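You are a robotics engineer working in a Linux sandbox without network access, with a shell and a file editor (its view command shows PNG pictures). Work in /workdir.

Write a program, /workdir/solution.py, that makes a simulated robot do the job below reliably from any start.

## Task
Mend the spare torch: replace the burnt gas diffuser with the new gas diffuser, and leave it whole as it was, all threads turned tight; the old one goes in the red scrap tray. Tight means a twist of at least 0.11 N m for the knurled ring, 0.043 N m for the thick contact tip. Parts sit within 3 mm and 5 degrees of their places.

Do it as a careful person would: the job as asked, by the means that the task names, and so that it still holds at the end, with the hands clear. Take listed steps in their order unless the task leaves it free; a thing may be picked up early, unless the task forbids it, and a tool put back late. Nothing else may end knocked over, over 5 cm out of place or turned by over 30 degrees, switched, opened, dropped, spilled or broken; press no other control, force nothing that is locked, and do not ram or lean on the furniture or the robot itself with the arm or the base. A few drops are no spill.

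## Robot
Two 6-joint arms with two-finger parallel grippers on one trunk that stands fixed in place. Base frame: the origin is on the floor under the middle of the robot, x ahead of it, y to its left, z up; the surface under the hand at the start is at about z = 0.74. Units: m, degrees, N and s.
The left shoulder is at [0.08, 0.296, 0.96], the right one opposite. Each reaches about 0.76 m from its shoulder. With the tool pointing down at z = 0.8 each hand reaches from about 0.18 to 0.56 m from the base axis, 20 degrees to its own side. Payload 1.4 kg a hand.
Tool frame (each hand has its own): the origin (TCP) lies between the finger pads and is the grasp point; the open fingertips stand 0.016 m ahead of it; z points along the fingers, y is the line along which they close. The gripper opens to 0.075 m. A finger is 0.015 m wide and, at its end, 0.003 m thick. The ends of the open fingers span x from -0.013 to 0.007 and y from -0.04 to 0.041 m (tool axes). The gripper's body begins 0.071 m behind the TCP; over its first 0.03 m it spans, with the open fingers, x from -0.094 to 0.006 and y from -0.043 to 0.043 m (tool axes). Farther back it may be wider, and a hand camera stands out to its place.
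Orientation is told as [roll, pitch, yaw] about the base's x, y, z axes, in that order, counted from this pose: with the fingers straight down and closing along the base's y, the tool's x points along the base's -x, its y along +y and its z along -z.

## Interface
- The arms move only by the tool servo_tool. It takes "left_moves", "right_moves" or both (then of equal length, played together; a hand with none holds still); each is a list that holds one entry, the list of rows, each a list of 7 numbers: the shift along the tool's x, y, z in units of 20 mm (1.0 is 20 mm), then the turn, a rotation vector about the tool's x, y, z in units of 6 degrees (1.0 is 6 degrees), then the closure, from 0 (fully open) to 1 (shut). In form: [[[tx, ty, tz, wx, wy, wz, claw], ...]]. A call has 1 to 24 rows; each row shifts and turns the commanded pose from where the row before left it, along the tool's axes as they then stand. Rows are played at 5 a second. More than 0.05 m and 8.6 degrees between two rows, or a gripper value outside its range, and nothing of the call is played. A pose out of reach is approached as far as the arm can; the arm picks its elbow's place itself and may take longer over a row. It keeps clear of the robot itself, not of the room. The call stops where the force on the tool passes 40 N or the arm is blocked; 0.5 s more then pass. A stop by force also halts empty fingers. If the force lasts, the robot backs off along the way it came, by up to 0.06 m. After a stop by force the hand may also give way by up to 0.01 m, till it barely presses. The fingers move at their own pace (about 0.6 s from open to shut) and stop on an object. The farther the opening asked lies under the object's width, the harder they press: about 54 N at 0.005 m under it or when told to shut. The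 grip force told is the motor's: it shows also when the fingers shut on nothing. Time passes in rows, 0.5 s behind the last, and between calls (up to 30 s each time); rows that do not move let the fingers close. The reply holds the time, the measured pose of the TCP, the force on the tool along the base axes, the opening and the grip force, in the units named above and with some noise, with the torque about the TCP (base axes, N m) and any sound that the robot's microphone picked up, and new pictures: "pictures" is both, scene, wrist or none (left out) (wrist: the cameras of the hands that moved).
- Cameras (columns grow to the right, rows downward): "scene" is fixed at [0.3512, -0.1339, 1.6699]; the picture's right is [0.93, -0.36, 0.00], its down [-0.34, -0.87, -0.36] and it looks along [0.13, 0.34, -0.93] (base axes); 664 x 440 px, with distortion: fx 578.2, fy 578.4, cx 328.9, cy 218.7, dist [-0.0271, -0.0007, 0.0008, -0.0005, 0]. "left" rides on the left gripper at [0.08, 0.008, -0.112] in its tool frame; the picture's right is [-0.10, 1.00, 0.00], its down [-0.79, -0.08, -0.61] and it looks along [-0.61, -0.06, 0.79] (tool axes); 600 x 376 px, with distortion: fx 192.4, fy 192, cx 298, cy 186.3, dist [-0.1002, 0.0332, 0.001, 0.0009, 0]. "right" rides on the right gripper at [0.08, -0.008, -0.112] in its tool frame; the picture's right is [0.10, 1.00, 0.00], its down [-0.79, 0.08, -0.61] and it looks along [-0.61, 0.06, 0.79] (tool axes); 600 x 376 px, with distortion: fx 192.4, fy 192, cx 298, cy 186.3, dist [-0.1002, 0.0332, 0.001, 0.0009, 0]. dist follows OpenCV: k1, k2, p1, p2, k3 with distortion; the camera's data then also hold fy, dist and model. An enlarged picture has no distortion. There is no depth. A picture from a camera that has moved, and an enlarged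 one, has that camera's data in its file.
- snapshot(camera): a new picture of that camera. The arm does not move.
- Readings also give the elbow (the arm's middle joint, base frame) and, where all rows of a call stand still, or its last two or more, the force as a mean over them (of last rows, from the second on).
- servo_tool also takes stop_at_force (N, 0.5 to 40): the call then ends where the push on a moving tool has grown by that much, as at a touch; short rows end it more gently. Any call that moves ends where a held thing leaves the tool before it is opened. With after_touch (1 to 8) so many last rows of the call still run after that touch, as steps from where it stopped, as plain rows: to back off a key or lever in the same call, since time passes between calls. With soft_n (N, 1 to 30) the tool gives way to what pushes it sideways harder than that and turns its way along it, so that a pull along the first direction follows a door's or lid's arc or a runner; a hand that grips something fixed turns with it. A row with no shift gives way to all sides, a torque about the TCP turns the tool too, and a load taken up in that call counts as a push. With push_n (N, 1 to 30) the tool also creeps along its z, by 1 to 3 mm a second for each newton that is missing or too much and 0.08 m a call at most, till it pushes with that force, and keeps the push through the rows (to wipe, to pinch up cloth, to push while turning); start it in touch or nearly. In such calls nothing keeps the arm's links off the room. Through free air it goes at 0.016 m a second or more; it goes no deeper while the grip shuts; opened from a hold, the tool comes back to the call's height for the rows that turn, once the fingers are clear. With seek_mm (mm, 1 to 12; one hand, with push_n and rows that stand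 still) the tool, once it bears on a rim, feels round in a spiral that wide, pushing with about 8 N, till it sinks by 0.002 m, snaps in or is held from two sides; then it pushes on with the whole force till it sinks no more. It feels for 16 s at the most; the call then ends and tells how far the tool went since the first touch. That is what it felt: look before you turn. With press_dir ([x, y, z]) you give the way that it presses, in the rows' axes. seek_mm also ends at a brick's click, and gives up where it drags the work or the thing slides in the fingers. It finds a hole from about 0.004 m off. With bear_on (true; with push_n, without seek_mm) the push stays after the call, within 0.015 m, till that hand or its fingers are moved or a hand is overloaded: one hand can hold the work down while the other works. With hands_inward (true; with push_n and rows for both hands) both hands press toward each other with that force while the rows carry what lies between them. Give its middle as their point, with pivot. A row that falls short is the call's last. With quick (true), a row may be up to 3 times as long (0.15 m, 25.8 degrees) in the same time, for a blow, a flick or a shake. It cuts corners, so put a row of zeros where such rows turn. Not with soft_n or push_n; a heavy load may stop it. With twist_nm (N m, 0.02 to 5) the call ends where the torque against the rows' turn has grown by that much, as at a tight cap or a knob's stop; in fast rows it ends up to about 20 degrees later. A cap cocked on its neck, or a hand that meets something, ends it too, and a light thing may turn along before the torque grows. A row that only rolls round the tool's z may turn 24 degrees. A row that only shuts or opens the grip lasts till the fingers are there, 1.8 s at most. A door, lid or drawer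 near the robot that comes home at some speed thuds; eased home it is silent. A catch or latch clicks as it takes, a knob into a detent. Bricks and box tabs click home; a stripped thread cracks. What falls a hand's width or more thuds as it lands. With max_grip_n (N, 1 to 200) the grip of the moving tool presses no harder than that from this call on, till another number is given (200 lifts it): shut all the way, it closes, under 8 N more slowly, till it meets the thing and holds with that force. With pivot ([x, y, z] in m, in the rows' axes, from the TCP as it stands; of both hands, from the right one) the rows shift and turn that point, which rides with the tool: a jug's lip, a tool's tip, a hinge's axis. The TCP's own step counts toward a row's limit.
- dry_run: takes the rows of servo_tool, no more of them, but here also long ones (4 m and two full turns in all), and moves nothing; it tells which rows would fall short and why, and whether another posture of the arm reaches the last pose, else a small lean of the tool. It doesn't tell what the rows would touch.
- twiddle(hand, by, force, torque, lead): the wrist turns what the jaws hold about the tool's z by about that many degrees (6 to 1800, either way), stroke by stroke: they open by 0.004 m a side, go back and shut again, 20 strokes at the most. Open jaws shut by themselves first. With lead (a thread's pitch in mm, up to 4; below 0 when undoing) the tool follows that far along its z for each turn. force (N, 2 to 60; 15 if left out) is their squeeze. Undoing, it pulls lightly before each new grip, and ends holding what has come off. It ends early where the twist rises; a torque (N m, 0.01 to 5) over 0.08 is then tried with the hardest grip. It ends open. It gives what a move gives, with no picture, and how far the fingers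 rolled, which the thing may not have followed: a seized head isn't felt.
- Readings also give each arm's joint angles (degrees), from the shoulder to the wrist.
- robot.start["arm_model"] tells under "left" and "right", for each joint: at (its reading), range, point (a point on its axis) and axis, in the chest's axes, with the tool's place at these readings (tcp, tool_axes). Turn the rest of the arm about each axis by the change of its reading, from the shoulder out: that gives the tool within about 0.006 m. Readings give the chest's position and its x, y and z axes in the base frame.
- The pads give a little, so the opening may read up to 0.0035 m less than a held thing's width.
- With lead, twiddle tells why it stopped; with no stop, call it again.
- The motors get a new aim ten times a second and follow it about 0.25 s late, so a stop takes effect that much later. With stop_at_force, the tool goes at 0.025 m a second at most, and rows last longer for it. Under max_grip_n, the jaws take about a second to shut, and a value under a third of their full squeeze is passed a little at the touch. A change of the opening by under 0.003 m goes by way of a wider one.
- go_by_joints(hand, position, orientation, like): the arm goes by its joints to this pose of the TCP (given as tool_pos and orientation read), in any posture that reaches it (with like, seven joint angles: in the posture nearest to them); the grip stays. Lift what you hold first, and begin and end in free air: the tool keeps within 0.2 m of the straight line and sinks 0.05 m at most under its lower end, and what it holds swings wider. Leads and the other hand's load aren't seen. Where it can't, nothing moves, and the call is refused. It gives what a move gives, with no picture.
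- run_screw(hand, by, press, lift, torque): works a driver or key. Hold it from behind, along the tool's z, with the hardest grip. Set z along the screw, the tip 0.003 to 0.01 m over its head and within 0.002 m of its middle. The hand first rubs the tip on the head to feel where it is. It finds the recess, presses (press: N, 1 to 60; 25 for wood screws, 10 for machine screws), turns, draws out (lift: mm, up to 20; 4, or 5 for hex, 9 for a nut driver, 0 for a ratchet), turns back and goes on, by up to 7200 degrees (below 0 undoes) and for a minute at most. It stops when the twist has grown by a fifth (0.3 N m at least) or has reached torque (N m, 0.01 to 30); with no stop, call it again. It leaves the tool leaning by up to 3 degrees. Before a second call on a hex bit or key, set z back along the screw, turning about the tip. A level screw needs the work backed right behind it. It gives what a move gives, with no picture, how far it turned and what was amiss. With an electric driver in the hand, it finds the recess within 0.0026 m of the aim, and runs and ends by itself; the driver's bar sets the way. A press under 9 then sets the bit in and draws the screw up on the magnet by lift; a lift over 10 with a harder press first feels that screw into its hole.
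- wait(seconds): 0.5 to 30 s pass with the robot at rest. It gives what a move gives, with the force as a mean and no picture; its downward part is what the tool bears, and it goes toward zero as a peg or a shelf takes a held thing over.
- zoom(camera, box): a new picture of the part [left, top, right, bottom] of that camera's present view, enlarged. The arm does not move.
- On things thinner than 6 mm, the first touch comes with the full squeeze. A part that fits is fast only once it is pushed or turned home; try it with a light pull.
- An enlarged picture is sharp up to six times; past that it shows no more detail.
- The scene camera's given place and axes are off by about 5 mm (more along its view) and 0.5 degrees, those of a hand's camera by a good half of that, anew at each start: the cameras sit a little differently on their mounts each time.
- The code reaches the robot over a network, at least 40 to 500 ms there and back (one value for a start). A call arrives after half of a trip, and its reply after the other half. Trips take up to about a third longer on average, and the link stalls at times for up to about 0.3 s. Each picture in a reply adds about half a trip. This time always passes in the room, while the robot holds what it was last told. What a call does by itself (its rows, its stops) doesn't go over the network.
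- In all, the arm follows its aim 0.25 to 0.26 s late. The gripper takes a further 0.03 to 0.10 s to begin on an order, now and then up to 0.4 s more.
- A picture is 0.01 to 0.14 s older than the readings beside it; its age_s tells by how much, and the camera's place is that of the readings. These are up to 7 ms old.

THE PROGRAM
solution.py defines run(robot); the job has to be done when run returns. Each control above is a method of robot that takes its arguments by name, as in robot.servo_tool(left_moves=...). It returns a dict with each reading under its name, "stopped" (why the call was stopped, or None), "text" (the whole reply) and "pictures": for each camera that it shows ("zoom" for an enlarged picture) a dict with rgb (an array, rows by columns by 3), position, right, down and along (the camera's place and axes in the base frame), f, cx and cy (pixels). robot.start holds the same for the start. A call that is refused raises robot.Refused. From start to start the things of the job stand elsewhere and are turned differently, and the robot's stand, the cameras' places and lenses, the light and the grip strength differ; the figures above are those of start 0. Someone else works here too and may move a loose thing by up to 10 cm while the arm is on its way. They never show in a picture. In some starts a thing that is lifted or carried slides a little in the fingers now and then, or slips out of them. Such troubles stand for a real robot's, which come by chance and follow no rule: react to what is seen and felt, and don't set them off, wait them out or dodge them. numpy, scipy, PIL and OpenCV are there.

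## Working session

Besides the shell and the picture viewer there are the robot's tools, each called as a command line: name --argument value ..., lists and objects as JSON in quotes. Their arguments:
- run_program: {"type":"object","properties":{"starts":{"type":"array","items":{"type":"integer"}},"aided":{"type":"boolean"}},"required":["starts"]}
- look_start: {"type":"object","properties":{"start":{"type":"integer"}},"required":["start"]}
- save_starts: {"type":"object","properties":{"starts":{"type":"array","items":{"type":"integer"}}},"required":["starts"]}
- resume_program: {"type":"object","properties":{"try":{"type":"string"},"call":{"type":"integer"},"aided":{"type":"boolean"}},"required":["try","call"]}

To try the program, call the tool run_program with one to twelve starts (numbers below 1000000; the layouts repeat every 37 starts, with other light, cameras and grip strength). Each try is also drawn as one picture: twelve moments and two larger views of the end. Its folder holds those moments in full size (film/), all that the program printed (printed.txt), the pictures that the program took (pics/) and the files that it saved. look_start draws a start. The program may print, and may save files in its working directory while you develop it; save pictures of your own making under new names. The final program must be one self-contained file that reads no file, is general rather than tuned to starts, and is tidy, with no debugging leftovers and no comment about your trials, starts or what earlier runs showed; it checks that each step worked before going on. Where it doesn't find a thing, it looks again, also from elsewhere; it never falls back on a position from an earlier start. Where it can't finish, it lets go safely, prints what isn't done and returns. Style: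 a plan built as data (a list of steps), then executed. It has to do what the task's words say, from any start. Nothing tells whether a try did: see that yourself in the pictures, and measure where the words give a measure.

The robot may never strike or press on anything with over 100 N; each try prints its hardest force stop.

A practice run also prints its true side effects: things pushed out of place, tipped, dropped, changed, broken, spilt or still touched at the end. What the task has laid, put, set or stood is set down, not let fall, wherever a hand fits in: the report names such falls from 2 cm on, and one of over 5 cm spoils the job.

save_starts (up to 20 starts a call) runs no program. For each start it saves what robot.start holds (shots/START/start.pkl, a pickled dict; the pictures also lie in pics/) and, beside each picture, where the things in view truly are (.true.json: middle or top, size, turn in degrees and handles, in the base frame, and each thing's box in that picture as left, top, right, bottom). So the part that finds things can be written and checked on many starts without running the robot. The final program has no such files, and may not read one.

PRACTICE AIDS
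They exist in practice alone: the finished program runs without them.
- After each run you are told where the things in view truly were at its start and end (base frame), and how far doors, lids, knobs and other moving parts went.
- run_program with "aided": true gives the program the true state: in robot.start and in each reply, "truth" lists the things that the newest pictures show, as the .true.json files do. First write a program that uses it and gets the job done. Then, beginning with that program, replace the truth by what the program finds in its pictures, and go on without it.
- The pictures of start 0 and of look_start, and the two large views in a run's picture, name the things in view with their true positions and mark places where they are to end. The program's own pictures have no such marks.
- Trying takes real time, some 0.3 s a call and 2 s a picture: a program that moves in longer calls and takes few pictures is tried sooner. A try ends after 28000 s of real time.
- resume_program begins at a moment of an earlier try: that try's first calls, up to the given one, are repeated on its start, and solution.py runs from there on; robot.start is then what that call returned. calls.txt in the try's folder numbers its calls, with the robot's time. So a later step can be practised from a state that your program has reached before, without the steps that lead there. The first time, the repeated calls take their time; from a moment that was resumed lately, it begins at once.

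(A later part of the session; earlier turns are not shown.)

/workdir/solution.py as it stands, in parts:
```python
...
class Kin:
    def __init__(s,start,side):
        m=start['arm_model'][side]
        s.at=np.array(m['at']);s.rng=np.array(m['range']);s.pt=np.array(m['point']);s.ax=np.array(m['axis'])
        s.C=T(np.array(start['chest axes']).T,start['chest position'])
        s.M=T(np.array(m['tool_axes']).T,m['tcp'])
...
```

```bash
cd /workdir; mkdir -p src; cat > src/a_base.py <<'E'
"""Mends the spare MIG torch: takes its front end apart, swaps the gas diffuser and rebuilds it.

Places are told in the bench frame: its origin lies on the board's top face under the torch's
stem, x points away from the robot and z up. Units are metres, degrees and newtons.
"""
import itertools

import cv2
import numpy as np
from scipy import ndimage

UP = np.array([0.0, 0.0, 1.0])
MM = 1e-3


class Trouble(Exception):
    """A step did not work."""


# ---------------------------------------------------------------- geometry

def frame(rotation=np.eye(3), origin=(0, 0, 0)):
    out = np.eye(4)
    out[:3, :3], out[:3, 3] = rotation, origin
    return out


def rotation(vector):
    """Matrix of a rotation vector given in degrees."""
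    return cv2.Rodrigues(np.radians(np.asarray(vector, float)))[0]


def rotation_vector(matrix):
    skew = (matrix - matrix.T)[[2, 0, 1], [1, 2, 0]] / 2
    sine = np.linalg.norm(skew)
    return skew / max(sine, 1e-15) * np.degrees(np.arctan2(sine, (np.trace(matrix) - 1) / 2))


def pose(origin, yaw=0.0, pitch=0.0, roll=0.0):
    return frame(rotation([0, 0, yaw]) @ rotation([0, pitch, 0]) @ rotation([roll, 0, 0]), origin)


def angles(at):
    """Yaw, pitch and roll of a pose."""
    return np.degrees([np.arctan2(at[1, 0], at[0, 0]), -np.arcsin(np.clip(at[2, 0], -1, 1)),
                       np.arctan2(at[2, 1], at[2, 2])])


def inverse(at):
    return frame(at[:3, :3].T, -at[:3, :3].T @ at[:3, 3])


def carry(at, points):
    return np.asarray(points, float) @ at[:3, :3].T + at[:3, 3]


def shifted(at, by):
    return frame(at[:3, :3], at[:3, 3] + by)


def nudged(at, twist):
    """A pose shifted by twist[:3] and turned about its own origin by twist[3:6]."""
    return frame(rotation(twist[3:6]) @ at[:3, :3], at[:3, 3] + twist[:3])


def gap(start, goal):
    """The twist that nudges start onto goal."""
    return np.r_[goal[:3, 3] - start[:3, 3], rotation_vector(goal[:3, :3] @ start[:3, :3].T)]


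def unit(vectors):
    return vectors / (np.linalg.norm(vectors, axis=-1, keepdims=True) + 1e-12)


def slopes(function, at, step=1e-5):
    """Jacobian of a function, by differences."""
    here = function(at)
    return np.stack([(function(at + step * e) - here) / step for e in np.eye(len(at))], -1)

E
cat > src/b_view.py <<'E'

# ---------------------------------------------------------------- pictures

class View:
    """A picture with its camera: `told` is the pose that came with it, `pose` that on the bench."""

    def __init__(self, picture):
        self.rgb = np.asarray(picture["rgb"], np.float32)
        self.size = np.array(self.rgb.shape[1::-1])
        self.focal = np.array([picture["f"], picture.get("fy", picture["f"])])
        self.centre = np.array([picture["cx"], picture["cy"]])
        self.dist = np.array(picture.get("dist", np.zeros(5)), float)
        u, _, vt = np.linalg.svd(np.array([picture[k] for k in ("right", "down", "along")]).T)
        self.told = frame(u @ vt, picture["position"])
        self.pose = self.told

    def project(self, points, camera=None):
        seen = carry(inverse(self.pose if camera is None else camera), points)
        x, y = np.moveaxis(np.clip(seen[..., :2] / np.maximum(seen[..., 2:], 1e-4), -4, 4), -1, 0)
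        k1, k2, p1, p2, k3 = self.dist
        r = x * x + y * y
        gain = 1 + r * (k1 + r * (k2 + r * k3))
        return np.stack([x * gain + 2 * p1 * x * y + p2 * (r + 2 * x * x),
                         y * gain + p1 * (r + 2 * y * y) + 2 * p2 * x * y], -1) * self.focal + self.centre

    def shows(self, pixels, margin=3):
        return ((pixels >= margin) & (pixels <= self.size - 1 - margin)).all(-1)

    def sample(self, pixels, image=None):
        grid = np.asarray(pixels, np.float32)
        return cv2.remap(self.rgb if image is None else image, grid[..., 0], grid[..., 1],
                         cv2.INTER_LINEAR, borderMode=cv2.BORDER_REPLICATE)

    def normals(self, points, along, across):
        """Pixels of edge points, and the edges' normals there, on the side of `across`."""
        pixels = self.project(points)
        normal = unit((self.project(points + 1e-4 * along) - pixels)[:, ::-1] * [-1, 1])
        side = ((self.project(points + 1e-4 * across) - pixels) * normal).sum(1)
        return pixels, normal * np.where(side < 0, -1, 1)[:, None]

    def profiles(self, pixels, normal, reach):
        """Colours along the normals in steps of half a pixel: offsets, colours, whether in view."""
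        offsets = np.arange(-reach, reach + 0.01, 0.5)
        line = pixels[:, None] + offsets[:, None] * normal[:, None]
        aside = (normal[:, ::-1] * [-1, 1])[:, None]
        return offsets, sum(self.sample(line + k * aside) for k in (-1, 0, 1)) / 3, self.shows(line)


def hue(colours):
    """Log ratios red to green and green to blue, which shadows hardly change."""
    return -np.diff(np.log(np.maximum(colours, 0) + 8), axis=-1)


def best_peaks(offsets, slope, score):
    """Per profile, the offset of the best-scoring peak of the slope, and its score."""
    peak = (slope >= np.roll(slope, 1, 1)) & (slope > np.roll(slope, -1, 1))
    score = np.where(peak, score, 0)
    k = score.argmax(1).clip(1, len(offsets) - 2)
    a, b, c = (slope[np.arange(len(k)), k + d] for d in (-1, 0, 1))
    return offsets[k] + np.clip(0.25 * (a - c) / np.minimum(a - 2 * b + c, -1e-6), -0.5, 0.5), score.max(1)


def fit_edges(pixels_of, values, spread, found, normal, weight, scale):
    """Robust fit of model edges to found ones, under a prior of zero mean and covariance `spread`.

    Returns the values, their covariance and the misses in pixels."""
    prior = np.linalg.inv(spread)
    for soften in (2.0, 1.4, 1.0, 1.0):
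        miss = ((found - pixels_of(values)) * normal).sum(1)
        lever = slopes(lambda v: (pixels_of(v) * normal).sum(1), values)
        trust = weight / (1 + (miss / (scale * soften)) ** 2) ** 2
        covariance = np.linalg.inv(lever.T @ (lever * trust[:, None]) + prior)
        values = values + covariance @ (lever.T @ (trust * miss) - prior @ values)
    return values, covariance, ((found - pixels_of(values)) * normal).sum(1)


# ---------------------------------------------------------------- the board and the torch's plate

BOARD = (-0.052, 0.188, -0.31, 0.31)
PLATE = (-0.0445, 0.0647, -0.0697, 0.0697)
PLATE_TOP = 0.0118
TABLE = -0.01


def outline(eye):
    """Points on the edges of board and plate, with the way to the wood, and what each one is."""
    rows = []
    for on_plate, (x0, x1, y0, y1), counts in ((0, BOARD, (80, 30)), (1, PLATE, (36, 28))):
        sides = (((x0, y0), (x0, y1), (-1, 0), counts[0]), ((x1, y0), (x1, y1), (1, 0), counts[0]),
                 ((x0, y0), (x1, y0), (0, -1), counts[1]), ((x0, y1), (x1, y1), (0, 1), counts[1]))
        for start, end, outward, count in sides:
            faces_eye = np.dot(outward, eye[:2] - start) > 0
            z = on_plate * (0.0006 if faces_eye else PLATE_TOP)
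            to_wood = np.multiply(outward, 1 if on_plate else -1)
            rows += [(*xy, z, *to_wood, 0, on_plate, faces_eye) for xy in np.linspace(start, end, count + 2)[1:-1]]
    rows = np.array(rows)
    return rows[:, :3], rows[:, 3:6], rows[:, 6] > 0, rows[:, 7] > 0


def wood_hue(view):
    """Hue of the board in this picture."""
    grid = np.stack(np.meshgrid(np.linspace(-0.04, 0.18, 24), np.linspace(-0.3, 0.3, 60), [0.0]), -1)[:, :, 0]
    pixels = view.project(grid)
    colours = view.sample(pixels)[view.shows(pixels) & (abs(grid[..., 1]) > 0.08)]
    if len(colours) < 20:
        raise Trouble("the board is not in the picture")
    warm = colours[:, 1] - colours[:, 2] + 0.3 * colours[:, 1]
    return np.median(hue(colours[warm >= np.percentile(warm, 60)]), 0)


def woodness(colours, wood):
    return np.exp(-(((hue(colours) - wood) / [0.17, 0.2]) ** 2).sum(-1) / 2)


def fit_outline(view, plate, spread, reaches, values=np.zeros(9)):
    """Fits camera and plate to the edges of the wood; sets view.pose.

    The nine values are a twist of the camera and a change of the plate's x, y and yaw.
    Returns them, their covariance and the number of edge points that fit."""
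    camera = view.pose
    for reach in reaches:
        view.pose = nudged(camera, values)
        wood = wood_hue(view)
        model, to_wood, on_plate, faces_eye = outline(view.pose[:3, 3])

        def points_of(v):
            x, y, yaw = plate + v[6:]
            return np.where(on_plate[:, None], carry(pose([x, y, 0], yaw), model), model)

        pixels, normal = view.normals(points_of(values), np.cross(to_wood, UP), to_wood)
        offsets, colours, shown = view.profiles(pixels, normal, reach + 4)
        slope = 2 * ndimage.gaussian_filter1d(colours[..., 0], 1.4, axis=1, order=1)
        colours = ndimage.uniform_filter1d(colours, 3, axis=1)
        like_wood = woodness(colours, wood)
        drop = np.roll(colours[..., 0], 4, 1) / (np.roll(colours[..., 0], -4, 1) + 1)
        ends = np.where((faces_eye & ~on_plate)[:, None], drop < 0.75,
                        (np.roll(like_wood, 6, 1) < 0.4) | ((drop < 0.55) & ~faces_eye[:, None]))
        good = shown & ends & (np.roll(like_wood, -6, 1) > 0.5) & (slope > 3) & (abs(offsets) <= reach)
        offset, score = best_peaks(offsets, slope, good * np.minimum(slope, 15) / (1 + 2 * (offsets / reach) ** 2))
        weight = (score > 0) * np.where(faces_eye & on_plate, 0.05, 1.0)
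        values, covariance, miss = fit_edges(lambda v: view.project(points_of(v), nudged(camera, v)), values, spread,
                                             pixels + offset[:, None] * normal, normal, weight, max(0.6, reach / 4))
    view.pose = nudged(camera, values)
    return values, covariance, int(((score > 0) & (abs(miss) < 0.7)).sum())


# ---------------------------------------------------------------- the fingers

FINGER = MM * np.array([(6.22, 12.23, -23.5), (5.79, 7.71, -11.59), (5.77, 3.05, 14.96), (6.47, 1.91, 15.12),
                        (4.99, 0.11, 15.8), (-5.26, 0.11, 15.68), (-18.88, 0.1, 0.61)])


def fit_fingers(view, mount, opening):
    """The camera's true pose in the tool frame, from the fingers' outline against the wood."""
    model = np.vstack([np.c_[np.linspace(a, b, n + 2)[1:-1], np.tile(unit(b - a), (n, 1))]
                       for a, b, n in zip(FINGER, FINGER[1:], (6, 10, 1, 2, 6, 8))])
    points = np.vstack([(model[:, :3] + [0, opening / 2, 0]) * [1, side, 1] for side in (-1, 1)])
    along = np.vstack([model[:, 3:] * [1, side, 1] * side for side in (-1, 1)])
    spread = np.diag([0.005] * 3 + [0.25] * 3) ** 2

    def edges(values):
        view.pose = nudged(mount, values)
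        return view.normals(points, along, np.cross(points - view.pose[:3, 3], along))

    def contrast(values):
        pixels, normal = edges(values)
        inner, outer = view.sample(np.array([pixels - 4 * normal, pixels + 4 * normal]))[..., 0]
        return np.log((outer + 8) / (inner + 8)).clip(-1, 1).sum()

    steps = np.arange(-0.010, 0.0101, 0.0008)
    values = max((np.r_[mount[:3, :3] @ shift, 0, 0, 0]
                  for shift in itertools.product(steps, steps, (-0.008, -0.004, 0, 0.004, 0.008))), key=contrast)
    for reach in (10, 5, 3):
        pixels, normal = edges(values)
        offsets, colours, shown = view.profiles(pixels, normal, reach)
        slope = 2 * ndimage.gaussian_filter1d(colours[..., 0], 1.5, axis=1, order=1)
        offset, score = best_peaks(offsets, slope, slope * shown * (slope > 8))
        values, _, miss = fit_edges(lambda v: view.project(points, nudged(mount, v)), values, spread,
                                    pixels + offset[:, None] * normal, normal, 2.0 * (score > 0), reach / 2.5)
    if ((score > 0) & (abs(miss) < 1.2)).sum() < 34:
        raise Trouble("the fingers do not show clearly in the hand's camera")
    return nudged(mount, values)

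E
cat > src/d_arm.py <<'E'

# ---------------------------------------------------------------- the arm

JOINTS = [0, 1, 3, 4, 5, 6]
SHOULDER, ELBOW, ROLL = 1, 2, 5
FULL_OPENING = 0.075

# The hand frame sits between the fingertips, with z pointing at the wrist's pitch joint. Upright,
# the hand can spin a part about z while the stiff-running shoulder and elbow stand still.
HAND = frame(rotation([0, 180 + 9.9, 0]), [0.001, 0, 0.016])

STIFFNESS = np.radians([80, 80, 80, 5, 5, 5])           # N m for each degree of lag
GIVE = np.array([0.34, 0.06, 0.03, 0.05, 0.14, 0.07])   # share of a lag that the gears add to it
DRAG = np.array([0.55, 1.6, 0.8, 1.1, 1.0, 0.85])       # usual lag by friction
LEAN = np.array([0.0, -0.25, -0.2, 0.0, 0.0, 0.0])      # usual lag by weight
DELAY = np.array([0.03, 0.03, 0.03, 0.08, 0.14, 0.2])   # seconds that a joint trails its aim
JUMP = np.array([0.35, 0.55, 0.55, 0.9, 0.7, 0.6])      # a joint that breaks loose goes this far
SCATTER = np.array([0.1, 0.12, 0.15, 0.1, 0.08, 0.15])  # and stops about this far off

# The errors of the arm's readings: joint offsets, sag, passing joint errors, the twist of the
# bench frame, and the plate's x, y and yaw on the board.
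OFFSET, SAG, PASSING, BENCH, PLATE_AT = slice(0, 6), slice(6, 12), slice(12, 18), slice(18, 24), slice(24, 27)
ERROR_MEAN = np.r_[np.zeros(6), 0, 1.5, 0, 4, 10, 0, np.zeros(6), 0, 0, 0.005, 0, -1, 0, np.zeros(3)]
ERROR_SIZE = np.r_[0.7, 1, 1, 2, 2, 4, 0.01, 1.5, 1.5, 3, 3, 0.5, 0.06, 0.04, 0.04, 0.1, 0.1, 0.1,
                   0.012, 0.012, 0.005, 0.4, 0.6, 0.7, 0.002, 0.002, 1]

WIDE = (70 / 600, 0.0, 530 / 600, 288 / 376)
FINGERTIPS = (215 / 600, 120 / 376, 385 / 600, 226 / 376)


def read_tool(reply, side):
    roll, pitch, yaw = reply[side + "_orientation"]
    return pose(reply[side + "_tool_pos"], yaw, pitch, roll) @ np.diag([-1.0, 1, -1, 1])


class Chain:
    """An arm's nominal kinematics in the base frame."""

    def __init__(self, start, side):
        model = start["arm_model"][side]
        self.home, self.limits, self.points, self.axes = (
            np.array(model[key], float)[JOINTS] for key in ("at", "range", "point", "axis"))
        self.chest = frame(np.array(start["chest axes"]).T, start["chest position"])
        u, _, vt = np.linalg.svd(np.array(model["tool_axes"]).T)
        self.tip = frame(u @ vt, model["tcp"])

    def forward(self, joints):
        """The tool's pose, and each joint's axis and a point on it."""
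        at, axes, points = self.chest, [], []
        for axis, point, by in zip(self.axes, self.points, joints - self.home):
            axes.append(at[:3, :3] @ axis)
            points.append(carry(at, point))
            turn = rotation(axis * by)
            at = at @ frame(turn, point - turn @ point)
        return at @ self.tip, np.array(axes), np.array(points)

    def levers(self, joints, point=(0, 0, 0)):
        """The twist of a point of the tool for one degree of each joint."""
        tool, axes, points = self.forward(joints)
        return np.c_[np.radians(np.cross(axes, carry(tool, point) - points)), axes].T

    def joints_for(self, tool, joints):
        for _ in range(8):
            lever = self.levers(joints) * [[300]] * np.array([[1]] * 3 + [[1 / 300]] * 3)
            miss = gap(self.forward(joints)[0], tool) * [300, 300, 300, 1, 1, 1]
            joints = joints + np.linalg.solve(lever.T @ lever + 1e-5 * np.eye(6), lever.T @ miss).clip(-20, 20)
        return joints


class Friction:
    """Learns how far each joint comes to rest behind its aim, by angle and direction."""

    def __init__(self):
        self.stops = [[] for _ in JOINTS]

    def note(self, joint, angle, direction, lag):
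        self.stops[joint] = self.stops[joint][-79:] + [(angle, direction, lag - LEAN[joint] - direction * DRAG[joint])]

    def lag(self, joints, directions):
        """Expected lags for rows of joint angles; direction 0 is the middle of the dead band."""
        joints, directions = np.atleast_2d(joints), np.atleast_2d(directions)
        lags = LEAN + directions * DRAG
        for j, stops in enumerate(self.stops):
            if stops:
                angle, direction, surprise = np.array(stops).T

                def likeness(a, d):
                    near = np.exp(-((a[:, None] - angle) / 4) ** 2 / 2)
                    return 0.04 + 0.04 * near + d[:, None] * direction * (0.06 + 0.01 * near)

                noise = np.diag(0.004 + 0.001 * np.arange(len(stops))[::-1])
                lags[:, j] += likeness(joints[:, j], directions[:, j]) @ np.linalg.solve(
                    likeness(angle, direction) + noise, surprise)
        return lags


class Arm:
    """One soft arm, steered by its joints and placed by what its camera sees of the board."""

    def __init__(self, robot, side, bench):
        self.robot, self.side = robot, side
        self.chain, self.friction = Chain(robot.start, side), Friction()
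        self.limits = self.chain.limits + [[3, -3], [3, -3], [20, -3], [2, -2], [3, -3], [4, -4]]
        self.base = inverse(bench)
        self.errors, self.doubt = ERROR_MEAN.copy(), np.diag(ERROR_SIZE ** 2)
        self.lens = View(robot.start["pictures"][side])
        self.told_mount = self.mount = inverse(read_tool(robot.start, side)) @ self.lens.told
        self.aim = self.joints = self.last_seen = self.chain.home
        self.reply, self.claw = robot.start, 0.0

    # -- where the hand is

    def tool_at(self, joints, errors=None):
        errors = self.errors if errors is None else errors
        weight = -np.degrees(self.chain.levers(joints, (-0.03, 0, -0.12))[2])
        true = joints + errors[OFFSET] + errors[SAG] * weight + errors[PASSING]
        return nudged(np.eye(4), errors[BENCH]) @ self.base @ self.chain.forward(true)[0]

    def hand_at(self, joints):
        return self.tool_at(joints) @ HAND

    def levers(self, joints):
        lever = self.chain.levers(joints, HAND[:3, 3])
        return np.vstack([self.base[:3, :3] @ lever[:3], self.base[:3, :3] @ lever[3:]])

    @property
    def hand(self):
        return self.hand_at(self.joints)

    @property
    def opening(self):
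        return self.reply[self.side + "_gripper_width"]

    @property
    def plate(self):
        return self.errors[PLATE_AT]

    def heading(self, place):
        """The yaw that points from the shoulder at a place; there the wrist's roll is centred."""
        x, y = (place - carry(self.base @ self.chain.chest, self.chain.points[0]))[:2]
        return np.degrees(np.arctan2(y, x))

    def solve(self, goal, joints=None, free=range(6)):
        """Joint angles for a pose of the hand, and how far they miss it (mm and degrees together)."""
        joints, free = np.array(self.joints if joints is None else joints), list(free)
        scale = np.array([1e3, 1e3, 1e3, 1.5, 1.5, 1.5])
        for _ in range(30):
            miss = gap(self.hand_at(joints), goal) * scale
            lever = self.levers(joints)[:, free] * scale[:, None]
            before = joints.copy()
            step = np.linalg.solve(lever.T @ lever + 1e-3 * np.eye(len(free)), lever.T @ miss)
            joints[free] += step / max(1, abs(step).max() / 20)
            joints = joints.clip(*self.limits.T)
            if abs(joints - before).max() < 0.01:
                break
        return joints, np.linalg.norm(gap(self.hand_at(joints), goal) * scale)

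    # -- talking to the robot

    def hear(self, reply):
        """Takes in a reply: the joints are a blend of their own readings and the tool's."""
        self.reply = reply
        read = np.array(reply[self.side + "_joint angles"])[JOINTS]
        scale = np.array([1e4, 1e4, 1e4, 30, 30, 30])
        lever = self.chain.levers(read) * scale[:, None]
        miss = gap(self.chain.forward(read)[0], read_tool(reply, self.side)) * scale
        read = read + np.linalg.solve(lever.T @ lever + 900 * np.eye(6), lever.T @ miss)
        self.joints = read - GIVE * np.clip(self.aim - read, -1.2 * DRAG, 1.2 * DRAG)

    def jump(self, tool):
        """Sends the tool to a pose in the base frame, which also makes its aim known exactly."""
        yaw, pitch, roll = angles(tool @ np.diag([-1.0, 1, -1, 1]))
        reply = self.robot.go_by_joints(hand=self.side, position=tool[:3, 3].tolist(),
                                        orientation=[float(roll), float(pitch), float(yaw)])
        self.aim = self.chain.joints_for(tool, np.array(reply[self.side + "_joint angles"])[JOINTS])
        self.hear(reply)

    def play(self, aims, **options):
        """Plays a list of aims for the joints, five a second."""
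        rows, at = [], self.chain.forward(self.aim)[0]
        for aim in aims:
            goal = self.chain.forward(aim)[0]
            twist = gap(np.eye(4), inverse(at) @ goal)
            rows.append([*(twist[:3] / 0.02).tolist(), *(twist[3:] / 6).tolist(), float(self.claw)])
            at = goal
        for first in range(0, len(rows), 24):
            part = np.array(rows[first:first + 24]).round(9)
            quick = np.linalg.norm(part[:, :3], axis=1).max() > 2.45 or np.linalg.norm(part[:, 3:6], axis=1).max() > 1.4
            reply = self.robot.servo_tool(**{self.side + "_moves": [part.tolist()]}, **options,
                                          **({"quick": True} if quick else {}))
            self.aim = np.array(aims[first + len(part) - 1])
            self.hear(reply)
            if reply["stopped"]:
                raise Trouble("the move was stopped: %s" % reply["stopped"])

    def open(self, width):
        self.claw = 1 - width / FULL_OPENING
        self.play([self.aim])

    def shut(self, force):
        self.claw = 1.0
        self.play([self.aim] * 3, max_grip_n=force)

    # -- moving

    def load(self, joints, push):
        """The lags by which the joints push the hand upward with so many newtons."""
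        return np.degrees(self.levers(joints)[2]) * push / STIFFNESS

    def rest(self):
        """Aims at the middle of each joint's dead band, so that the hand pushes on nothing."""
        self.play([self.joints + self.friction.lag(self.joints, np.zeros(6))[0]])

    def follow(self, path, free=True, hold=2, extra=0.0):
        """Leads the joints along a path, with each aim set ahead by what friction will take."""
        path = np.array(path)
        steps = np.diff(np.vstack([self.joints, path]), axis=0)
        directions, way, turned_at = np.zeros_like(path), np.zeros(6), self.joints.copy()
        for k, joints in enumerate(path):
            ahead = path[min(k + 1, len(path) - 1)]
            onward = np.where((ahead - joints) * steps[k] > 0, ahead, joints)
            way = np.where(abs(onward - turned_at) > 0.12, np.sign(onward - turned_at), way)
            turned_at = np.where((joints - turned_at) * way > 0, joints, turned_at)
            directions[k] = way
        aims = path + self.friction.lag(path, directions) + extra
        self.play([*(aims + DELAY * steps / 0.2 * (abs(steps) > 1)), *[aims[-1]] * hold])
        if free:
            for j in np.flatnonzero(way):
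                self.friction.note(j, self.joints[j], way[j], self.aim[j] - self.joints[j])

    def line(self, goal, joints=None, stride=0.02, swing=8.0, free=range(6)):
        """A path of joint angles that takes the hand straight to a pose, and its worst miss."""
        joints = self.joints if joints is None else joints
        start, end = (np.r_[at[:3, 3], angles(at)] for at in (self.hand_at(joints), goal))
        length = max(np.linalg.norm((end - start)[:3]) / stride, np.linalg.norm((end - start)[3:]) / swing)
        pace = np.r_[0.5, np.ones(int(length)), 0.5, 0.2] if length > 0.5 else np.ones(2)
        path, worst = [], 0.0
        for share in np.cumsum(pace) / pace.sum():
            values = start + share * (end - start)
            joints, miss = self.solve(pose(values[:3], *values[3:]), joints, free)
            path.append(joints)
            worst = max(worst, miss)
        return path, worst

    def move(self, *goals, stride=0.02, swing=8.0, free=True):
        path = []
        for goal in goals:
            leg, miss = self.line(goal, path[-1] if path else None, stride, swing)
            if miss > 4:
                raise Trouble("a place is out of the %s arm's reach" % self.side)
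            path += leg
        self.follow(path, free)

    def settle(self, goal, within=(0.6, 0.6, 0.8), tilt=1.0, point=(0, 0, 0), slant=(0, 0), tries=8):
        """Brings a point of the hand to where the goal pose has it, within so many mm along x, y, z.

        Joints stick and then jump, but stop at a repeatable lag. So only the few that are needed
        move, and one that has little to go first backs off. `slant` is how far the goal lies aside
        for each unit of height above it. Returns whether it got there."""
        spot = frame(origin=point)
        scale = np.diag(1 / np.r_[np.multiply(within, MM), tilt, tilt, 3.0])
        scale[:2, 2] = -np.diag(scale)[:2] * slant
        for attempt in range(tries + 1):
            miss = scale @ gap(self.hand @ spot, goal @ spot)
            if abs(miss).max() < 1 or attempt == tries:
                return abs(miss).max() < 1
            lever = self.levers(self.joints)
            lever[:3] += np.radians(np.cross(lever[3:].T, self.hand[:3, :3] @ point)).T
            lever = scale @ lever
            choices = []
            for used in itertools.product((0, 1), repeat=6):
                part = lever * used
                step = np.linalg.solve(part.T @ part + 0.02 * np.eye(6), part.T @ miss)
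                left = miss - lever @ step
                cost = (left ** 2 + left ** 4).sum() + 0.1 * ((part * SCATTER) ** 2).sum() + 0.03 * sum(used)
                choices.append((cost + 100 * (abs(left).max() > 0.9), step))
            step = min(choices, key=lambda choice: choice[0])[1]
            short = (abs(step) > 1e-6) & (abs(step) < JUMP)
            away = np.where(np.isin(range(6), (SHOULDER, ELBOW)), np.sign(lever[2]), -np.sign(step))
            back = self.joints + short * (away * 1.2 * JUMP + step * (away * step > 0))
            end = self.joints + step
            count = int(max(2, abs(step).max() // 1.5))
            self.follow([back] * (4 * short.any()) + list(np.linspace(back, end, count + 1)[1:]), hold=3)

    # -- looking

    def picture(self, box):
        """An enlarged picture of a part of the view (in shares of it), posed by the readings."""
        box = (np.reshape(box, (2, 2)) * self.lens.size).ravel()
        view = View(self.robot.zoom(camera=self.side, box=[int(round(v)) for v in box])["pictures"]["zoom"])
        view.pose = self.tool_at(self.joints) @ self.mount
        return view

    def find_mount(self):
        self.mount = fit_fingers(self.picture(FINGERTIPS), self.told_mount, self.opening)

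    def unsettle_plate(self):
        """The hand has been at the torch, which may have shifted."""
        self.doubt[PLATE_AT, PLATE_AT] += np.diag([0.0003, 0.0003, 0.2]) ** 2

    def locate(self):
        """Looks at the board and corrects the errors of the readings, as a Kalman filter does."""
        keep = np.ones(len(self.errors))
        keep[PASSING] = 0.8 * np.exp(-abs(self.joints - self.last_seen).sum() / 40)
        self.errors = self.errors * keep
        self.doubt = self.doubt * np.outer(keep, keep) + np.diag((1 - keep ** 2) * ERROR_SIZE ** 2)
        self.last_seen = self.joints
        view = self.picture(WIDE)
        camera = view.pose
        effect = slopes(lambda e: np.r_[gap(camera, self.tool_at(self.joints, e) @ self.mount), e[PLATE_AT]],
                        self.errors)
        spread = effect @ self.doubt @ effect.T
        sizes, ways = np.linalg.eigh(spread[3:6, 3:6])
        vague = np.sqrt(sizes[-1])
        starts = [np.zeros(3)] if vague < 1.5 else [
            ways @ (np.sqrt(sizes) * k) for k in itertools.product((-1, 0, 1), (-1, 0, 1), (-2, -1, 0, 1, 2))]
        fits = []
        for start in starts:
            view.pose = camera
            values = spread[:, 3:6] @ np.linalg.solve(spread[3:6, 3:6], start)
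            fits.append(fit_outline(view, self.plate, spread, (20, 12, 6, 3, 2)[0 if vague > 0.5 else 2:], values))
        view.pose = camera
        values, covariance, count = fit_outline(view, self.plate, spread, (3, 2), max(fits, key=lambda f: f[2])[0])
        self.note("locate", count, values * np.r_[[1e3] * 3, 1, 1, 1, 1e3, 1e3, 1], self.plate * [1e3, 1e3, 1])  # dev
        if count < 45:
            raise Trouble("the board's edges do not show in the hand's camera")
        gain = self.doubt @ effect.T @ np.linalg.inv(spread)
        self.errors = self.errors + gain @ values
        self.doubt = self.doubt - gain @ (spread - covariance) @ gain.T
        for _ in range(2):
            left = gap(self.tool_at(self.joints) @ self.mount, view.pose)
            self.errors = self.errors + gain @ np.r_[left, 0, 0, 0]
        return view

E
cat > src/dev.py <<'E'

# ---- dev harness
import pickle, traceback, time
np.set_printoptions(precision=2, suppress=True, linewidth=220)
DBG = open('dbg.txt', 'w')
class Log:
    def __init__(s, robot):
        s.r = robot; s.start = robot.start; s.Refused = robot.Refused; s.log = [('start', {}, s.strip(robot.start))]; s.t = 0; s.npic = 0
    def strip(s, r):
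        d = dict(r); d['pictures'] = {c: {k: v for k, v in p.items() if k != 'rgb'} for c, p in r.get('pictures', {}).items()}; return d
    def __getattr__(s, n):
        f = getattr(s.r, n)
        def g(**k):
            r = f(**k); s.log.append((n, k, s.strip(r))); s.t = r.get('time_s', s.t); s.npic += len(r.get('pictures', {}))
            odd = [l for l in r['text'].split('\n') if not l.startswith(('left_', 'right_', 'chest', 'time_s', 'left joints allow', 'right joints allow', 'taken')) and 'times; it has' not in l]
            if odd or r['stopped']: note('!!', n, r['stopped'], odd)
            return r
        return g
LOG = None; VIEWS = []
def fmt(a):
    if isinstance(a, (float, np.floating)): return '%.3g' % a if abs(a) < 100 else '%.0f' % a
    return ' '.join(str(a).split()).replace('[ ', '[')
def note(*a): print('#%d p%d %.0fs' % (len(LOG.log) - 1, LOG.npic, LOG.t), *map(fmt, a), file=DBG, flush=True)
Arm.note = staticmethod(note)
_pic = Arm.picture
def _picture(self, box):
    v = _pic(self, box); VIEWS.append((LOG.npic, v, dict(side=self.side, mount=self.mount, joints=self.joints, aim=self.aim, opening=self.opening, plate=self.plate.copy(), guess=v.pose.copy())))
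    if len(VIEWS) > 6: VIEWS[-7][1].rgb = None
    return v
Arm.picture = _picture
def show(at): return np.r_[at[:3, 3] * 1e3, angles(at)].round(1)
class _P(pickle.Pickler):
    def persistent_id(s, o):
        if isinstance(o, Log): return 'robot'
        if isinstance(o, type) and globals().get(o.__name__) is o: return 'cls:' + o.__name__
        if callable(o) and getattr(o, '__globals__', None) is globals() and not hasattr(o, '__self__'): return 'cls:' + o.__qualname__
class _U(pickle.Unpickler):
    def persistent_load(s, i): return LOG if i == 'robot' else eval(i[4:])
def checkpoint(name, state):
    with open('ck_%s.pkl' % name, 'wb') as f: _P(f).dump(state)
    note('CHECKPOINT', name, 'call', getattr(LOG.r, '_n', None))
def restore(blob):
    import io, base64, zlib
    return _U(io.BytesIO(zlib.decompress(base64.b64decode(blob)))).load()
def harness(main):
    def run(robot):
        global LOG
        LOG = Log(robot)
        try: main(LOG)
        except Exception: note(traceback.format_exc()); print('EXC', traceback.format_exc()[-300:])
        finally:
            pickle.dump(LOG.log, open('log.pkl', 'wb')); pickle.dump([(n, v.pose, d) for n, v, d in VIEWS], open('views.pkl', 'wb')); note('cpu', time.process_time()); DBG.flush()
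    return run
E
cat > build.py <<'E'
"""build.py final | dev [experiment.py] [checkpoint.pkl]"""
import sys,glob,re,base64,zlib
src=''.join(open(f).read() for f in sorted(glob.glob('src/[a-z]_*.py')))
if sys.argv[1]=='final':
    src=''.join(l for l in src.splitlines(True) if not l.rstrip().endswith('# dev')).rstrip()+'\n'
    open('solution.py','w').write(src)
else:
    open('lib.py','w').write(src+'\nnp.set_printoptions(precision=2,suppress=True,linewidth=220)\ndef note(*a): pass\nArm.note=staticmethod(note)\n')
    if sys.argv[1]=='lib': sys.exit()
    src+=open('src/dev.py').read()
    if len(sys.argv)>3: src+='\nBLOB=%r\n'%base64.b64encode(zlib.compress(open(sys.argv[3],'rb').read())).decode()
    src+=open(sys.argv[2]).read() if len(sys.argv)>2 else '\nmain=run\n'
    open('solution.py','w').write(src+'\nrun=harness(main)\n')
E
cat > e5.py <<'E'
def wr(arm):
    r=arm.reply;return np.array(r.get('left_mean force',r['left_contact_force'])),np.array(r['left_ft_torque']),r['left_gripper_width'],r['left_finger_force']
def main(robot):
    o=[t for t in robot.start['truth'] if t['name']=='copper nozzle'][0]['centre']
    robot.go_by_joints(hand='right',position=[.25,-.4,1.0],orientation=[0,0,0])
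    arm=Arm(robot,'left',pose([o[0]+.004,o[1]-.003,.75]));arm.lens.rgb=None
    arm.jump(pose([.33,.35,.98])@np.diag([-1.,1,-1,1]))
    arm.move(pose([-.06,.17,.14],0,5));arm.play([arm.aim]*3);arm.find_mount();note('mount',gap(arm.told_mount,arm.mount)*[1e3,1e3,1e3,1,1,1]);arm.locate()
    h=arm.heading(np.zeros(3))
    for y in(50,-50,0):
        arm.move(pose([-.03,0,.16],h+y,-8));arm.play([arm.aim]*3);arm.locate();note(arm.errors[:12])
    G=pose([0,0,.14],h,-10);arm.move(G);note(show(arm.hand));arm.settle(G);note(show(arm.hand));arm.locate()
    G=pose([0,0,.070],h,-10);arm.move(G,stride=.01);note(show(arm.hand));arm.locate();arm.settle(G);note(show(arm.hand));arm.locate();note(show(arm.hand))
    arm.picture((.3,.25,.7,.65))
    arm.rest();note(show(arm.hand),*wr(arm));arm.shut(30);note(show(arm.hand),*wr(arm));arm.locate();note(show(arm.hand))
    checkpoint('grip',arm)
    a0=arm.aim.copy()
    for j,amp in((3,4),(4,4),(0,1.2),(5,3)):
        for s in(.5,1,0,-.5,-1,0):
            arm.play([a0+np.eye(6)[j]*amp*s]*6);note(j,amp*s,arm.aim-arm.joints,*wr(arm))
    for z in [.0715,.073,.076,.079,.082,.085,.088,.091,.094,.097,.1,.11,.12,.14,.165]:
        q,_=arm.solve(pose([0,0,z],h,-10));d=np.sign(q-arm.solve(pose([0,0,z-.003],h,-10))[0]);a=q+arm.friction.lag(q,d)[0]
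        arm.play(list(np.linspace(arm.aim,a,4)[1:])+[a]*4);note(z,show(arm.hand),arm.aim-arm.joints,*wr(arm))
    arm.locate();arm.picture((.3,.1,.7,.65))
    arm.move(pose([-.01,.15,.165],h,-10));arm.locate();arm.picture((.3,.1,.7,.65))
    checkpoint('up',arm)
    v=View(robot.snapshot(camera='scene')['pictures']['scene']);u=v.project([o[0],o[1],.83]);robot.zoom(camera='scene',box=[int(x) for x in(u[0]-50,u[1]-33,u[0]+50,u[1]+33)])
E
python3 build.py dev e5.py; python3 - <<'E'
from lib import *
import json,glob,pickle,time
from PIL import Image
def load(f):
    p=json.load(open(f[:-4]+'.json'));p['rgb']=np.array(Image.open(f).convert('RGB'));return View(p)
for s in(0,1,4):
    st=pickle.load(open(f'shots/{s}/start.pkl','rb'))
    class R: start=st
    arm=Arm(R,'left',pose([.502,.05,.75]));t=time.time()
    m=fit_fingers(load(sorted(glob.glob(f'runs/005_start{s}/pics/*zoom.png'))[-5]),arm.mount,.0749);print(gap(arm.mount,m)*[1e3,1e3,1e3,1,1,1],time.time()-t)
h=arm.heading(np.zeros(3))
for z in(.08,.1,.115):
  for y in(-100,-50,0,50,100): print(z,y,*arm.solve(pose([0,0,z],h+y)))
print(arm.solve(pose([0,0,.165],h,-10)))
E
```

```text
[ 1.82 -1.81  0.22  0.02 -0.07 -0.04] 0.5522599220275879
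[-3.8  -1.31  3.18  0.13 -0.05 -0.17] 0.5432553291320801
[ 0.28 -1.74 -2.62  0.17  0.12 -0.13] 0.535269021987915
0.08 -100 [ 30.66  65.15  33.7   82.82  79.76 -98.97] 8.816882537862542e-05
0.08 -50 [ 30.32  65.21  33.69  74.69  82.06 -48.68] 8.314145097170672e-05
0.08 0 [29.23 65.32 33.62 71.26 89.47 -0.17] 2.794322270251648e-05
0.08 50 [28.13 65.2  33.74 74.61 96.9  48.28] 4.811788311783936e-05
0.08 100 [27.79 65.12 33.81 82.67 99.27 98.42] 5.410652559250759e-06
0.1 -100 [ 30.64  67.64  24.04  86.    79.76 -98.96] 18.853281341972213
0.1 -50 [ 30.3   67.64  24.3   81.65  82.06 -48.7 ] 1.6442406747525058e-05
0.1 0 [29.21 67.74 24.25 78.21 89.47 -0.19] 0.00011586787960770364
0.1 50 [28.11 67.6  24.42 81.53 96.9  48.26] 1.0704285391610849e-05
0.1 100 [27.77 67.54 24.3  86.   99.27 98.43] 17.77563249928221
0.115 -100 [ 30.66  70.7   22.    86.    79.76 -98.95] 37.32494897985372
0.115 -50 [ 30.32  71.06  22.    86.    82.06 -48.73] 38.77696521832188
0.115 0 [29.23 71.69 22.   86.   89.47 -0.24] 51.728866146770045
0.115 50 [28.13 71.04 22.   86.   96.89 48.23] 38.5740565188483
0.115 100 [27.78 70.65 22.   86.   99.26 98.44] 36.688318587061076
(array([29.13, 48.18, 47.3 , 64.67, 89.42, -0.17]), np.float64(1.4184019699705622e-06))
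```

run_program --starts '[0]' --aided true

```text
start 0: the program ran to its end; ended at 139 s after 81 calls; force stops 0; side effects: tn nozzle is still touched; picture: runs/007_start0/film.png
truly, at the start (base frame, m): new gas diffuser middle [0.417, 0.049, 0.761], turned 120.0 degrees; thick contact tip middle [0.452, 0.2, 0.852], turned -90.0 degrees; copper nozzle middle [0.452, 0.2, 0.831], turned -90.0 degrees; scrap top [0.52, 0.057, 0.754], turned 3.0 degrees; spare torch neck middle [0.505, 0.2, 0.795], turned -90.0 degrees; torch parts board middle [0.52, 0.2, 0.751], turned -90.0 degrees; red scrap tray middle [0.52, 0.057, 0.762], turned 3.0 degrees
truly, at the end (base frame, m): new gas diffuser middle [0.417, 0.049, 0.761], turned 120.0 degrees; knurled ring middle [0.452, 0.2, 0.831], turned -90.0 degrees; thick contact tip middle [0.452, 0.2, 0.852], turned -90.0 degrees; copper nozzle middle [0.44, 0.349, 0.923], turned -90.0 degrees; burnt gas diffuser middle [0.452, 0.2, 0.814], turned -90.0 degrees; scrap top [0.52, 0.057, 0.754], turned 3.0 degrees; spare torch neck middle [0.504, 0.2, 0.795], turned -90.0 degrees; torch parts board middle [0.52, 0.2, 0.751], turned -90.0 degrees; red scrap tray middle [0.52, 0.057, 0.762], turned 3.0 degrees; torch leaflet middle [0.792, 0.152, 0.873], turned -84.0 degrees
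```

```bash
cd /workdir; D=$(ls -d runs/* | tail -1); cat $D/dbg.txt; ls $D/pics/*.png | wc -l
```

```text
#5 p1 6s mount [1.8 -1.82 0.22 0.02 -0.06 -0.04]
#6 p2 6s locate 189 [9.48 -4.55 2.04 -1.42 1.54 2.12 -0.26 0.65 0.02] [0. 0. 0.]
#9 p3 14s locate 216 [0.46 1.17 0.11 0.23 0.08 0.01 0.01 -0.63 -0.04] [-0.26 0.65 0.02]
#9 p3 14s [-0.1 -0.12 0.38 1.49 -0.88 2.1 0. 1.4 0.22 4.17 10.01 0. ]
#12 p4 19s locate 184 [0.44 -0.07 -0.12 -0.04 -0.14 0.01 0.09 0.19 -0.03] [-0.25 0.02 -0.02]
#12 p4 19s [-0.16 -0.13 0.36 1.46 -0.86 1.95 0. 1.4 0.23 4.18 10. 0. ]
#15 p5 24s locate 242 [-0.16 0.08 -0.41 -0.02 -0.09 -0.06 -0.11 0.19 -0. ] [-0.16 0.21 -0.05]
#15 p5 24s [-0.15 -0.15 0.37 1.49 -0.88 1.97 0. 1.38 0.21 3.77 9.99 0. ]
#16 p5 26s [-0.9 -1.5 140.6 -14. -10. -0. ]
#24 p5 45s [0.8 0.4 140.3 -14.9 -10.1 -0. ]
#25 p6 45s locate 225 [-0.13 -0.07 -0. -0.02 -0. -0.14 -0.02 0.1 -0.01] [-0.27 0.4 -0.05]
#26 p6 48s [0.7 -0.7 73.6 -14.7 -10.2 -0. ]
#27 p7 48s locate 197 [-0.02 0.41 0.11 0.03 0.05 0.03 -0.01 0.06 0. ] [-0.29 0.5 -0.07]
#30 p7 56s [-0.4 0.4 69.9 -14.9 -9.7 -0.1]
#31 p8 56s locate 195 [-0.23 0.07 0.09 0.03 0.06 -0.03 -0.01 0.06 -0. ] [-0.3 0.56 -0.06]
#31 p8 56s [-0.7 0.5 69.9 -14.9 -9.6 -0.1]
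#33 p9 57s [-0.8 1.6 70. -14.8 -9.5 -0.1] [-0.2 0.4 0.1] [-0.02 -0.02 0.01] 0.0749 0
#34 p9 60s [-0.9 1.3 70. -14.9 -9.6 0. ] [-0.2 0.09 -0.2 ] [0.02 -0.02 0. ] 0.0279 27.6
#35 p10 60s locate 204 [-0.01 -0.17 -0.02 -0.04 -0.01 0.01 -0.01 0.08 0. ] [-0.32 0.63 -0.06]
#35 p10 60s [-0.8 1. 70. -14.9 -9.6 -0. ]
#35 p10 60s CHECKPOINT grip call 36
#36 p10 62s 3 2 [-0.11 -0.11 -0.01 1.94 -0.15 -0.01] [1.91 -0.2 -0.05] [0.03 -0.01 0.02] 0.0279 27.9
#37 p10 64s 3 4 [-0.1 -0.14 -0. 3.81 -0.04 -0. ] [2.05 -0.3 -0.06] [-0.04 -0.1 -0.01] 0.0279 27.6
#38 p10 66s 3 0 [-0.07 -0.13 -0.02 -0.06 -0.1 0.01] [1.42 -0.31 -0.09] [0.02 0.07 0. ] 0.0279 27.5
#39 p10 68s 3 -2 [0.07 -0.14 -0. -2.04 -0.04 0.01] [-0.36 0.04 -0.06] [0.04 0.08 -0.02] 0.0279 27.7
#40 p10 70s 3 -4 [-0.08 -0.18 -0.01 -3.95 -0.15 0.01] [-1.07 0.55 1.44] [0.01 0.15 -0.02] 0.0279 27.7
#41 p10 72s 3 0 [-0.07 -0.18 0.01 -0.05 -0.16 0.01] [-0.61 0.13 1.03] [-0.02 -0.03 -0.01] 0.0279 27.6
#42 p10 73s 4 2 [0.06 -0.18 0.01 -0.05 1.83 0.01] [-0.17 -0.38 0.5 ] [-0.07 0.05 0.02] 0.0279 27.2
#43 p10 75s 4 4 [-0.15 -0.18 0.01 -0.04 3.53 -0.08] [-0.2 -1.32 0.1 ] [-0.13 0.06 -0.06] 0.0279 27.1
#44 p10 77s 4 0 [-0.05 -0.13 -0.02 -0.06 -0.34 -0.04] [1.46 -0.76 0.58] [0.04 0.04 0.01] 0.0279 27.5
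#45 p10 79s 4 -2 [-0.13 -0.09 -0.1 0.06 -2.26 -0.07] [1.92 -0.23 0.49] [0.1 0.01 0. ] 0.0279 27.7
#46 p10 81s 4 -4 [-0.06 -0.08 -0.07 0.06 -3.9 0.01] [0.51 1.01 -0.08] [0.14 -0.04 0.04] 0.0279 26.9
#47 p10 82s 4 0 [-0.02 -0.12 -0.09 0.04 -0.02 0.03] [0.16 0.26 -0.06] [0. -0.03 0.02] 0.0279 27.8
#48 p10 84s 0 0.6 [0.56 -0.16 0.02 -0.06 -0.04 -0.01] [-0.3 1.07 -0.11] [-0.07 -0.04 0.01] 0.0279 27.4
#49 p10 86s 0 1.2 [1.13 -0.16 0.02 -0.06 -0.15 -0.02] [-0.49 1.9 0.02] [-0.07 -0.02 0.03] 0.0279 27.6
#50 p10 88s 0 0 [-0.22 -0.16 0.01 -0.07 -0.27 0. ] [-1.03 0.31 -0.08] [0.03 -0.06 0.03] 0.0279 27.3
#51 p10 90s 0 -0.6 [-0.65 -0.2 0. -0.04 -0.26 0.04] [-1.35 -0.4 -0.11] [0.03 -0.06 -0.01] 0.0279 27.2
#52 p10 92s 0 -1.2 [-1.21 -0.16 0.01 -0.07 -0.15 -0.01] [-1.18 -1.27 0.1 ] [0.03 -0.06 0.01] 0.0279 27
#53 p10 94s 0 0 [-0.06 -0.17 -0.01 -0.06 -0.16 0.01] [-0.69 0.37 0.01] [-0.01 -0.02 -0.01] 0.0279 27.4
#54 p10 95s 5 1.5 [-0. -0.13 -0.02 -0.06 -0.11 1.46] [0.67 0.08 -0.02] [0.02 0. -0.1 ] 0.0279 27.5
#55 p10 97s 5 3 [0.04 -0.14 -0.02 -0.06 -0.22 2.25] [1.21 0.61 0.08] [0.04 0.03 -0.15] 0.0279 27.5
#56 p10 99s 5 0 [0.05 -0.18 -0.01 -0.06 -0.25 -0.72] [-0.58 0.32 -0.17] [-0.04 -0.03 0.02] 0.0279 27
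#57 p10 101s 5 -1.5 [0.03 -0.17 -0. -0.06 -0.26 -2.06] [-0.67 -0.34 -0.02] [-0.04 0.01 0.14] 0.0279 27.7
#58 p10 103s 5 -3 [0.04 -0.17 -0.01 -0.05 0.1 -2.16] [-0.39 -0.63 -0.15] [-0.02 0.01 0.17] 0.0279 27.5
#59 p10 104s 5 0 [-0.04 -0.17 -0. -0.06 0.05 0.75] [0.51 -0.09 0.33] [0.01 0. -0.03] 0.0279 27.7
#60 p10 106s 0.0715 [-0.9 1.1 70. -15.6 -9.6 0. ] [-0.6 -2.08 -0.88 1.19 -0.62 0.1 ] [0.23 -0.65 -6.23] [0.01 -0.09 -0.05] 0.0279 27.8
#61 p10 108s 0.073 [-0.9 1.3 70.2 -15.5 -9.5 -0. ] [-0.55 -2.24 -1.01 1.43 -0.57 0.06] [1.01 -0.69 -8.73] [0.02 -0.11 -0.04] 0.0279 27.3
#62 p10 111s 0.076 [-0.9 1.1 70.3 -15.5 -9.5 -0. ] [-0.56 -2.53 -1.32 2. -0.57 0.06] [0.84 -0.81 -10.26] [0. -0.13 -0.05] 0.0279 27.9
#63 p10 113s 0.079 [-0.9 1. 70.8 -15.6 -9.6 -0. ] [-0.61 -2.78 -1.61 2.5 -0.62 0.03] [3.45 -1.16 -10.82] [0.01 -0.12 -0.04] 0.0279 27.1
#64 p10 115s 0.082 [-0.8 0.9 71. -15.6 -9.6 -0. ] [-0.62 -3.08 -1.9 3.05 -0.62 0.03] [2.17 -1.15 -11.83] [0. -0.11 -0.01] 0.0279 27.9
#65 p10 117s 0.085 [-0.9 0.9 71.2 -15.6 -9.5 -0. ] [-0.62 -3.35 -2.23 3.58 -0.62 0.03] [2.45 -0.8 -12. ] [-0.01 -0.12 0. ] 0.0279 27.8
#66 p10 119s 0.088 [-1.2 1.1 71.7 -15.5 -9.4 -0.1] [-0.58 -3.6 -2.51 3.99 -0.57 0.05] [2.03 -1.18 -12.52] [0. -0.19 -0.01] 0.0279 28
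#67 p10 121s 0.091 [-1.5 1.2 72. -15.6 -9.4 -0.1] [-0.59 -3.85 -2.82 4.43 -0.57 0.04] [2.31 -0.82 -12.82] [-0.08 -0.16 -0.02] 0.0279 27.2
#68 p10 123s 0.094 [-1.7 1.1 74. -15.6 -9.2 -0.1] [-0.6 -4.05 -2.75 4.34 -0.58 0.04] [2.84 -0.73 -13.13] [0. -0.15 -0.04] 0.0279 28.2
#69 p10 125s !! servo_tool None ['heard: pop']
#69 p10 125s 0.097 [-2.7 1.7 96.4 -15.5 -9.6 -0. ] [-0.56 -1.67 -1.44 1.04 -0.57 0.06] [0.05 -0.31 -3.9 ] [-0.03 -0.07 -0.01] 0.0279 27.4
#70 p10 127s 0.1 [-2.5 1.7 97.3 -15.5 -9.5 -0. ] [-0.55 -1.93 -1.62 1.44 -0.57 0.06] [-0.31 -0.35 -3.62] [0.01 -0.04 -0.03] 0.0279 27.5
#71 p10 129s 0.11 [-3.3 1.5 106.1 -15.6 -9.2 -0.1] [-0.58 -2.09 -1.7 1.41 -0.53 0.05] [0.21 -0.16 -3.46] [-0.04 -0.06 -0.05] 0.0279 27.4
#72 p10 131s 0.12 [-4. 1.9 116.6 -15.5 -9. -0.1] [-0.56 -2.08 -1.63 1.09 -0.54 0.01] [0.36 0.11 -3.36] [-0.02 -0.06 -0.01] 0.0279 27.1
#73 p10 133s 0.14 [-3.9 2. 136.7 -15.5 -8.9 -0.1] [-0.55 -2.14 -1.5 0.7 -0.55 0.01] [0.28 -0.05 -3.02] [0. -0.07 0.01] 0.0279 27.5
#74 p10 135s 0.165 [-4.5 2.3 159.2 -15.4 -9. -0.1] [-0.52 -1.9 -2.06 1.3 -0.53 0.01] [0.07 -0.14 -3.04] [-0.03 -0.04 -0.03] 0.0279 27.3
#75 p11 135s locate 227 [0.04 -0.08 -0.16 -0.04 0.01 -0.09 -0.01 0.01 -0. ] [-0.33 0.71 -0.06]
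#78 p13 138s locate 223 [-0.21 -0.14 0.02 0. -0.01 0.12 -0.02 -0.04 0.01] [-0.35 0.71 -0.06]
#79 p14 138s CHECKPOINT up call 80
#81 p16 138s cpu 4.04
19
```

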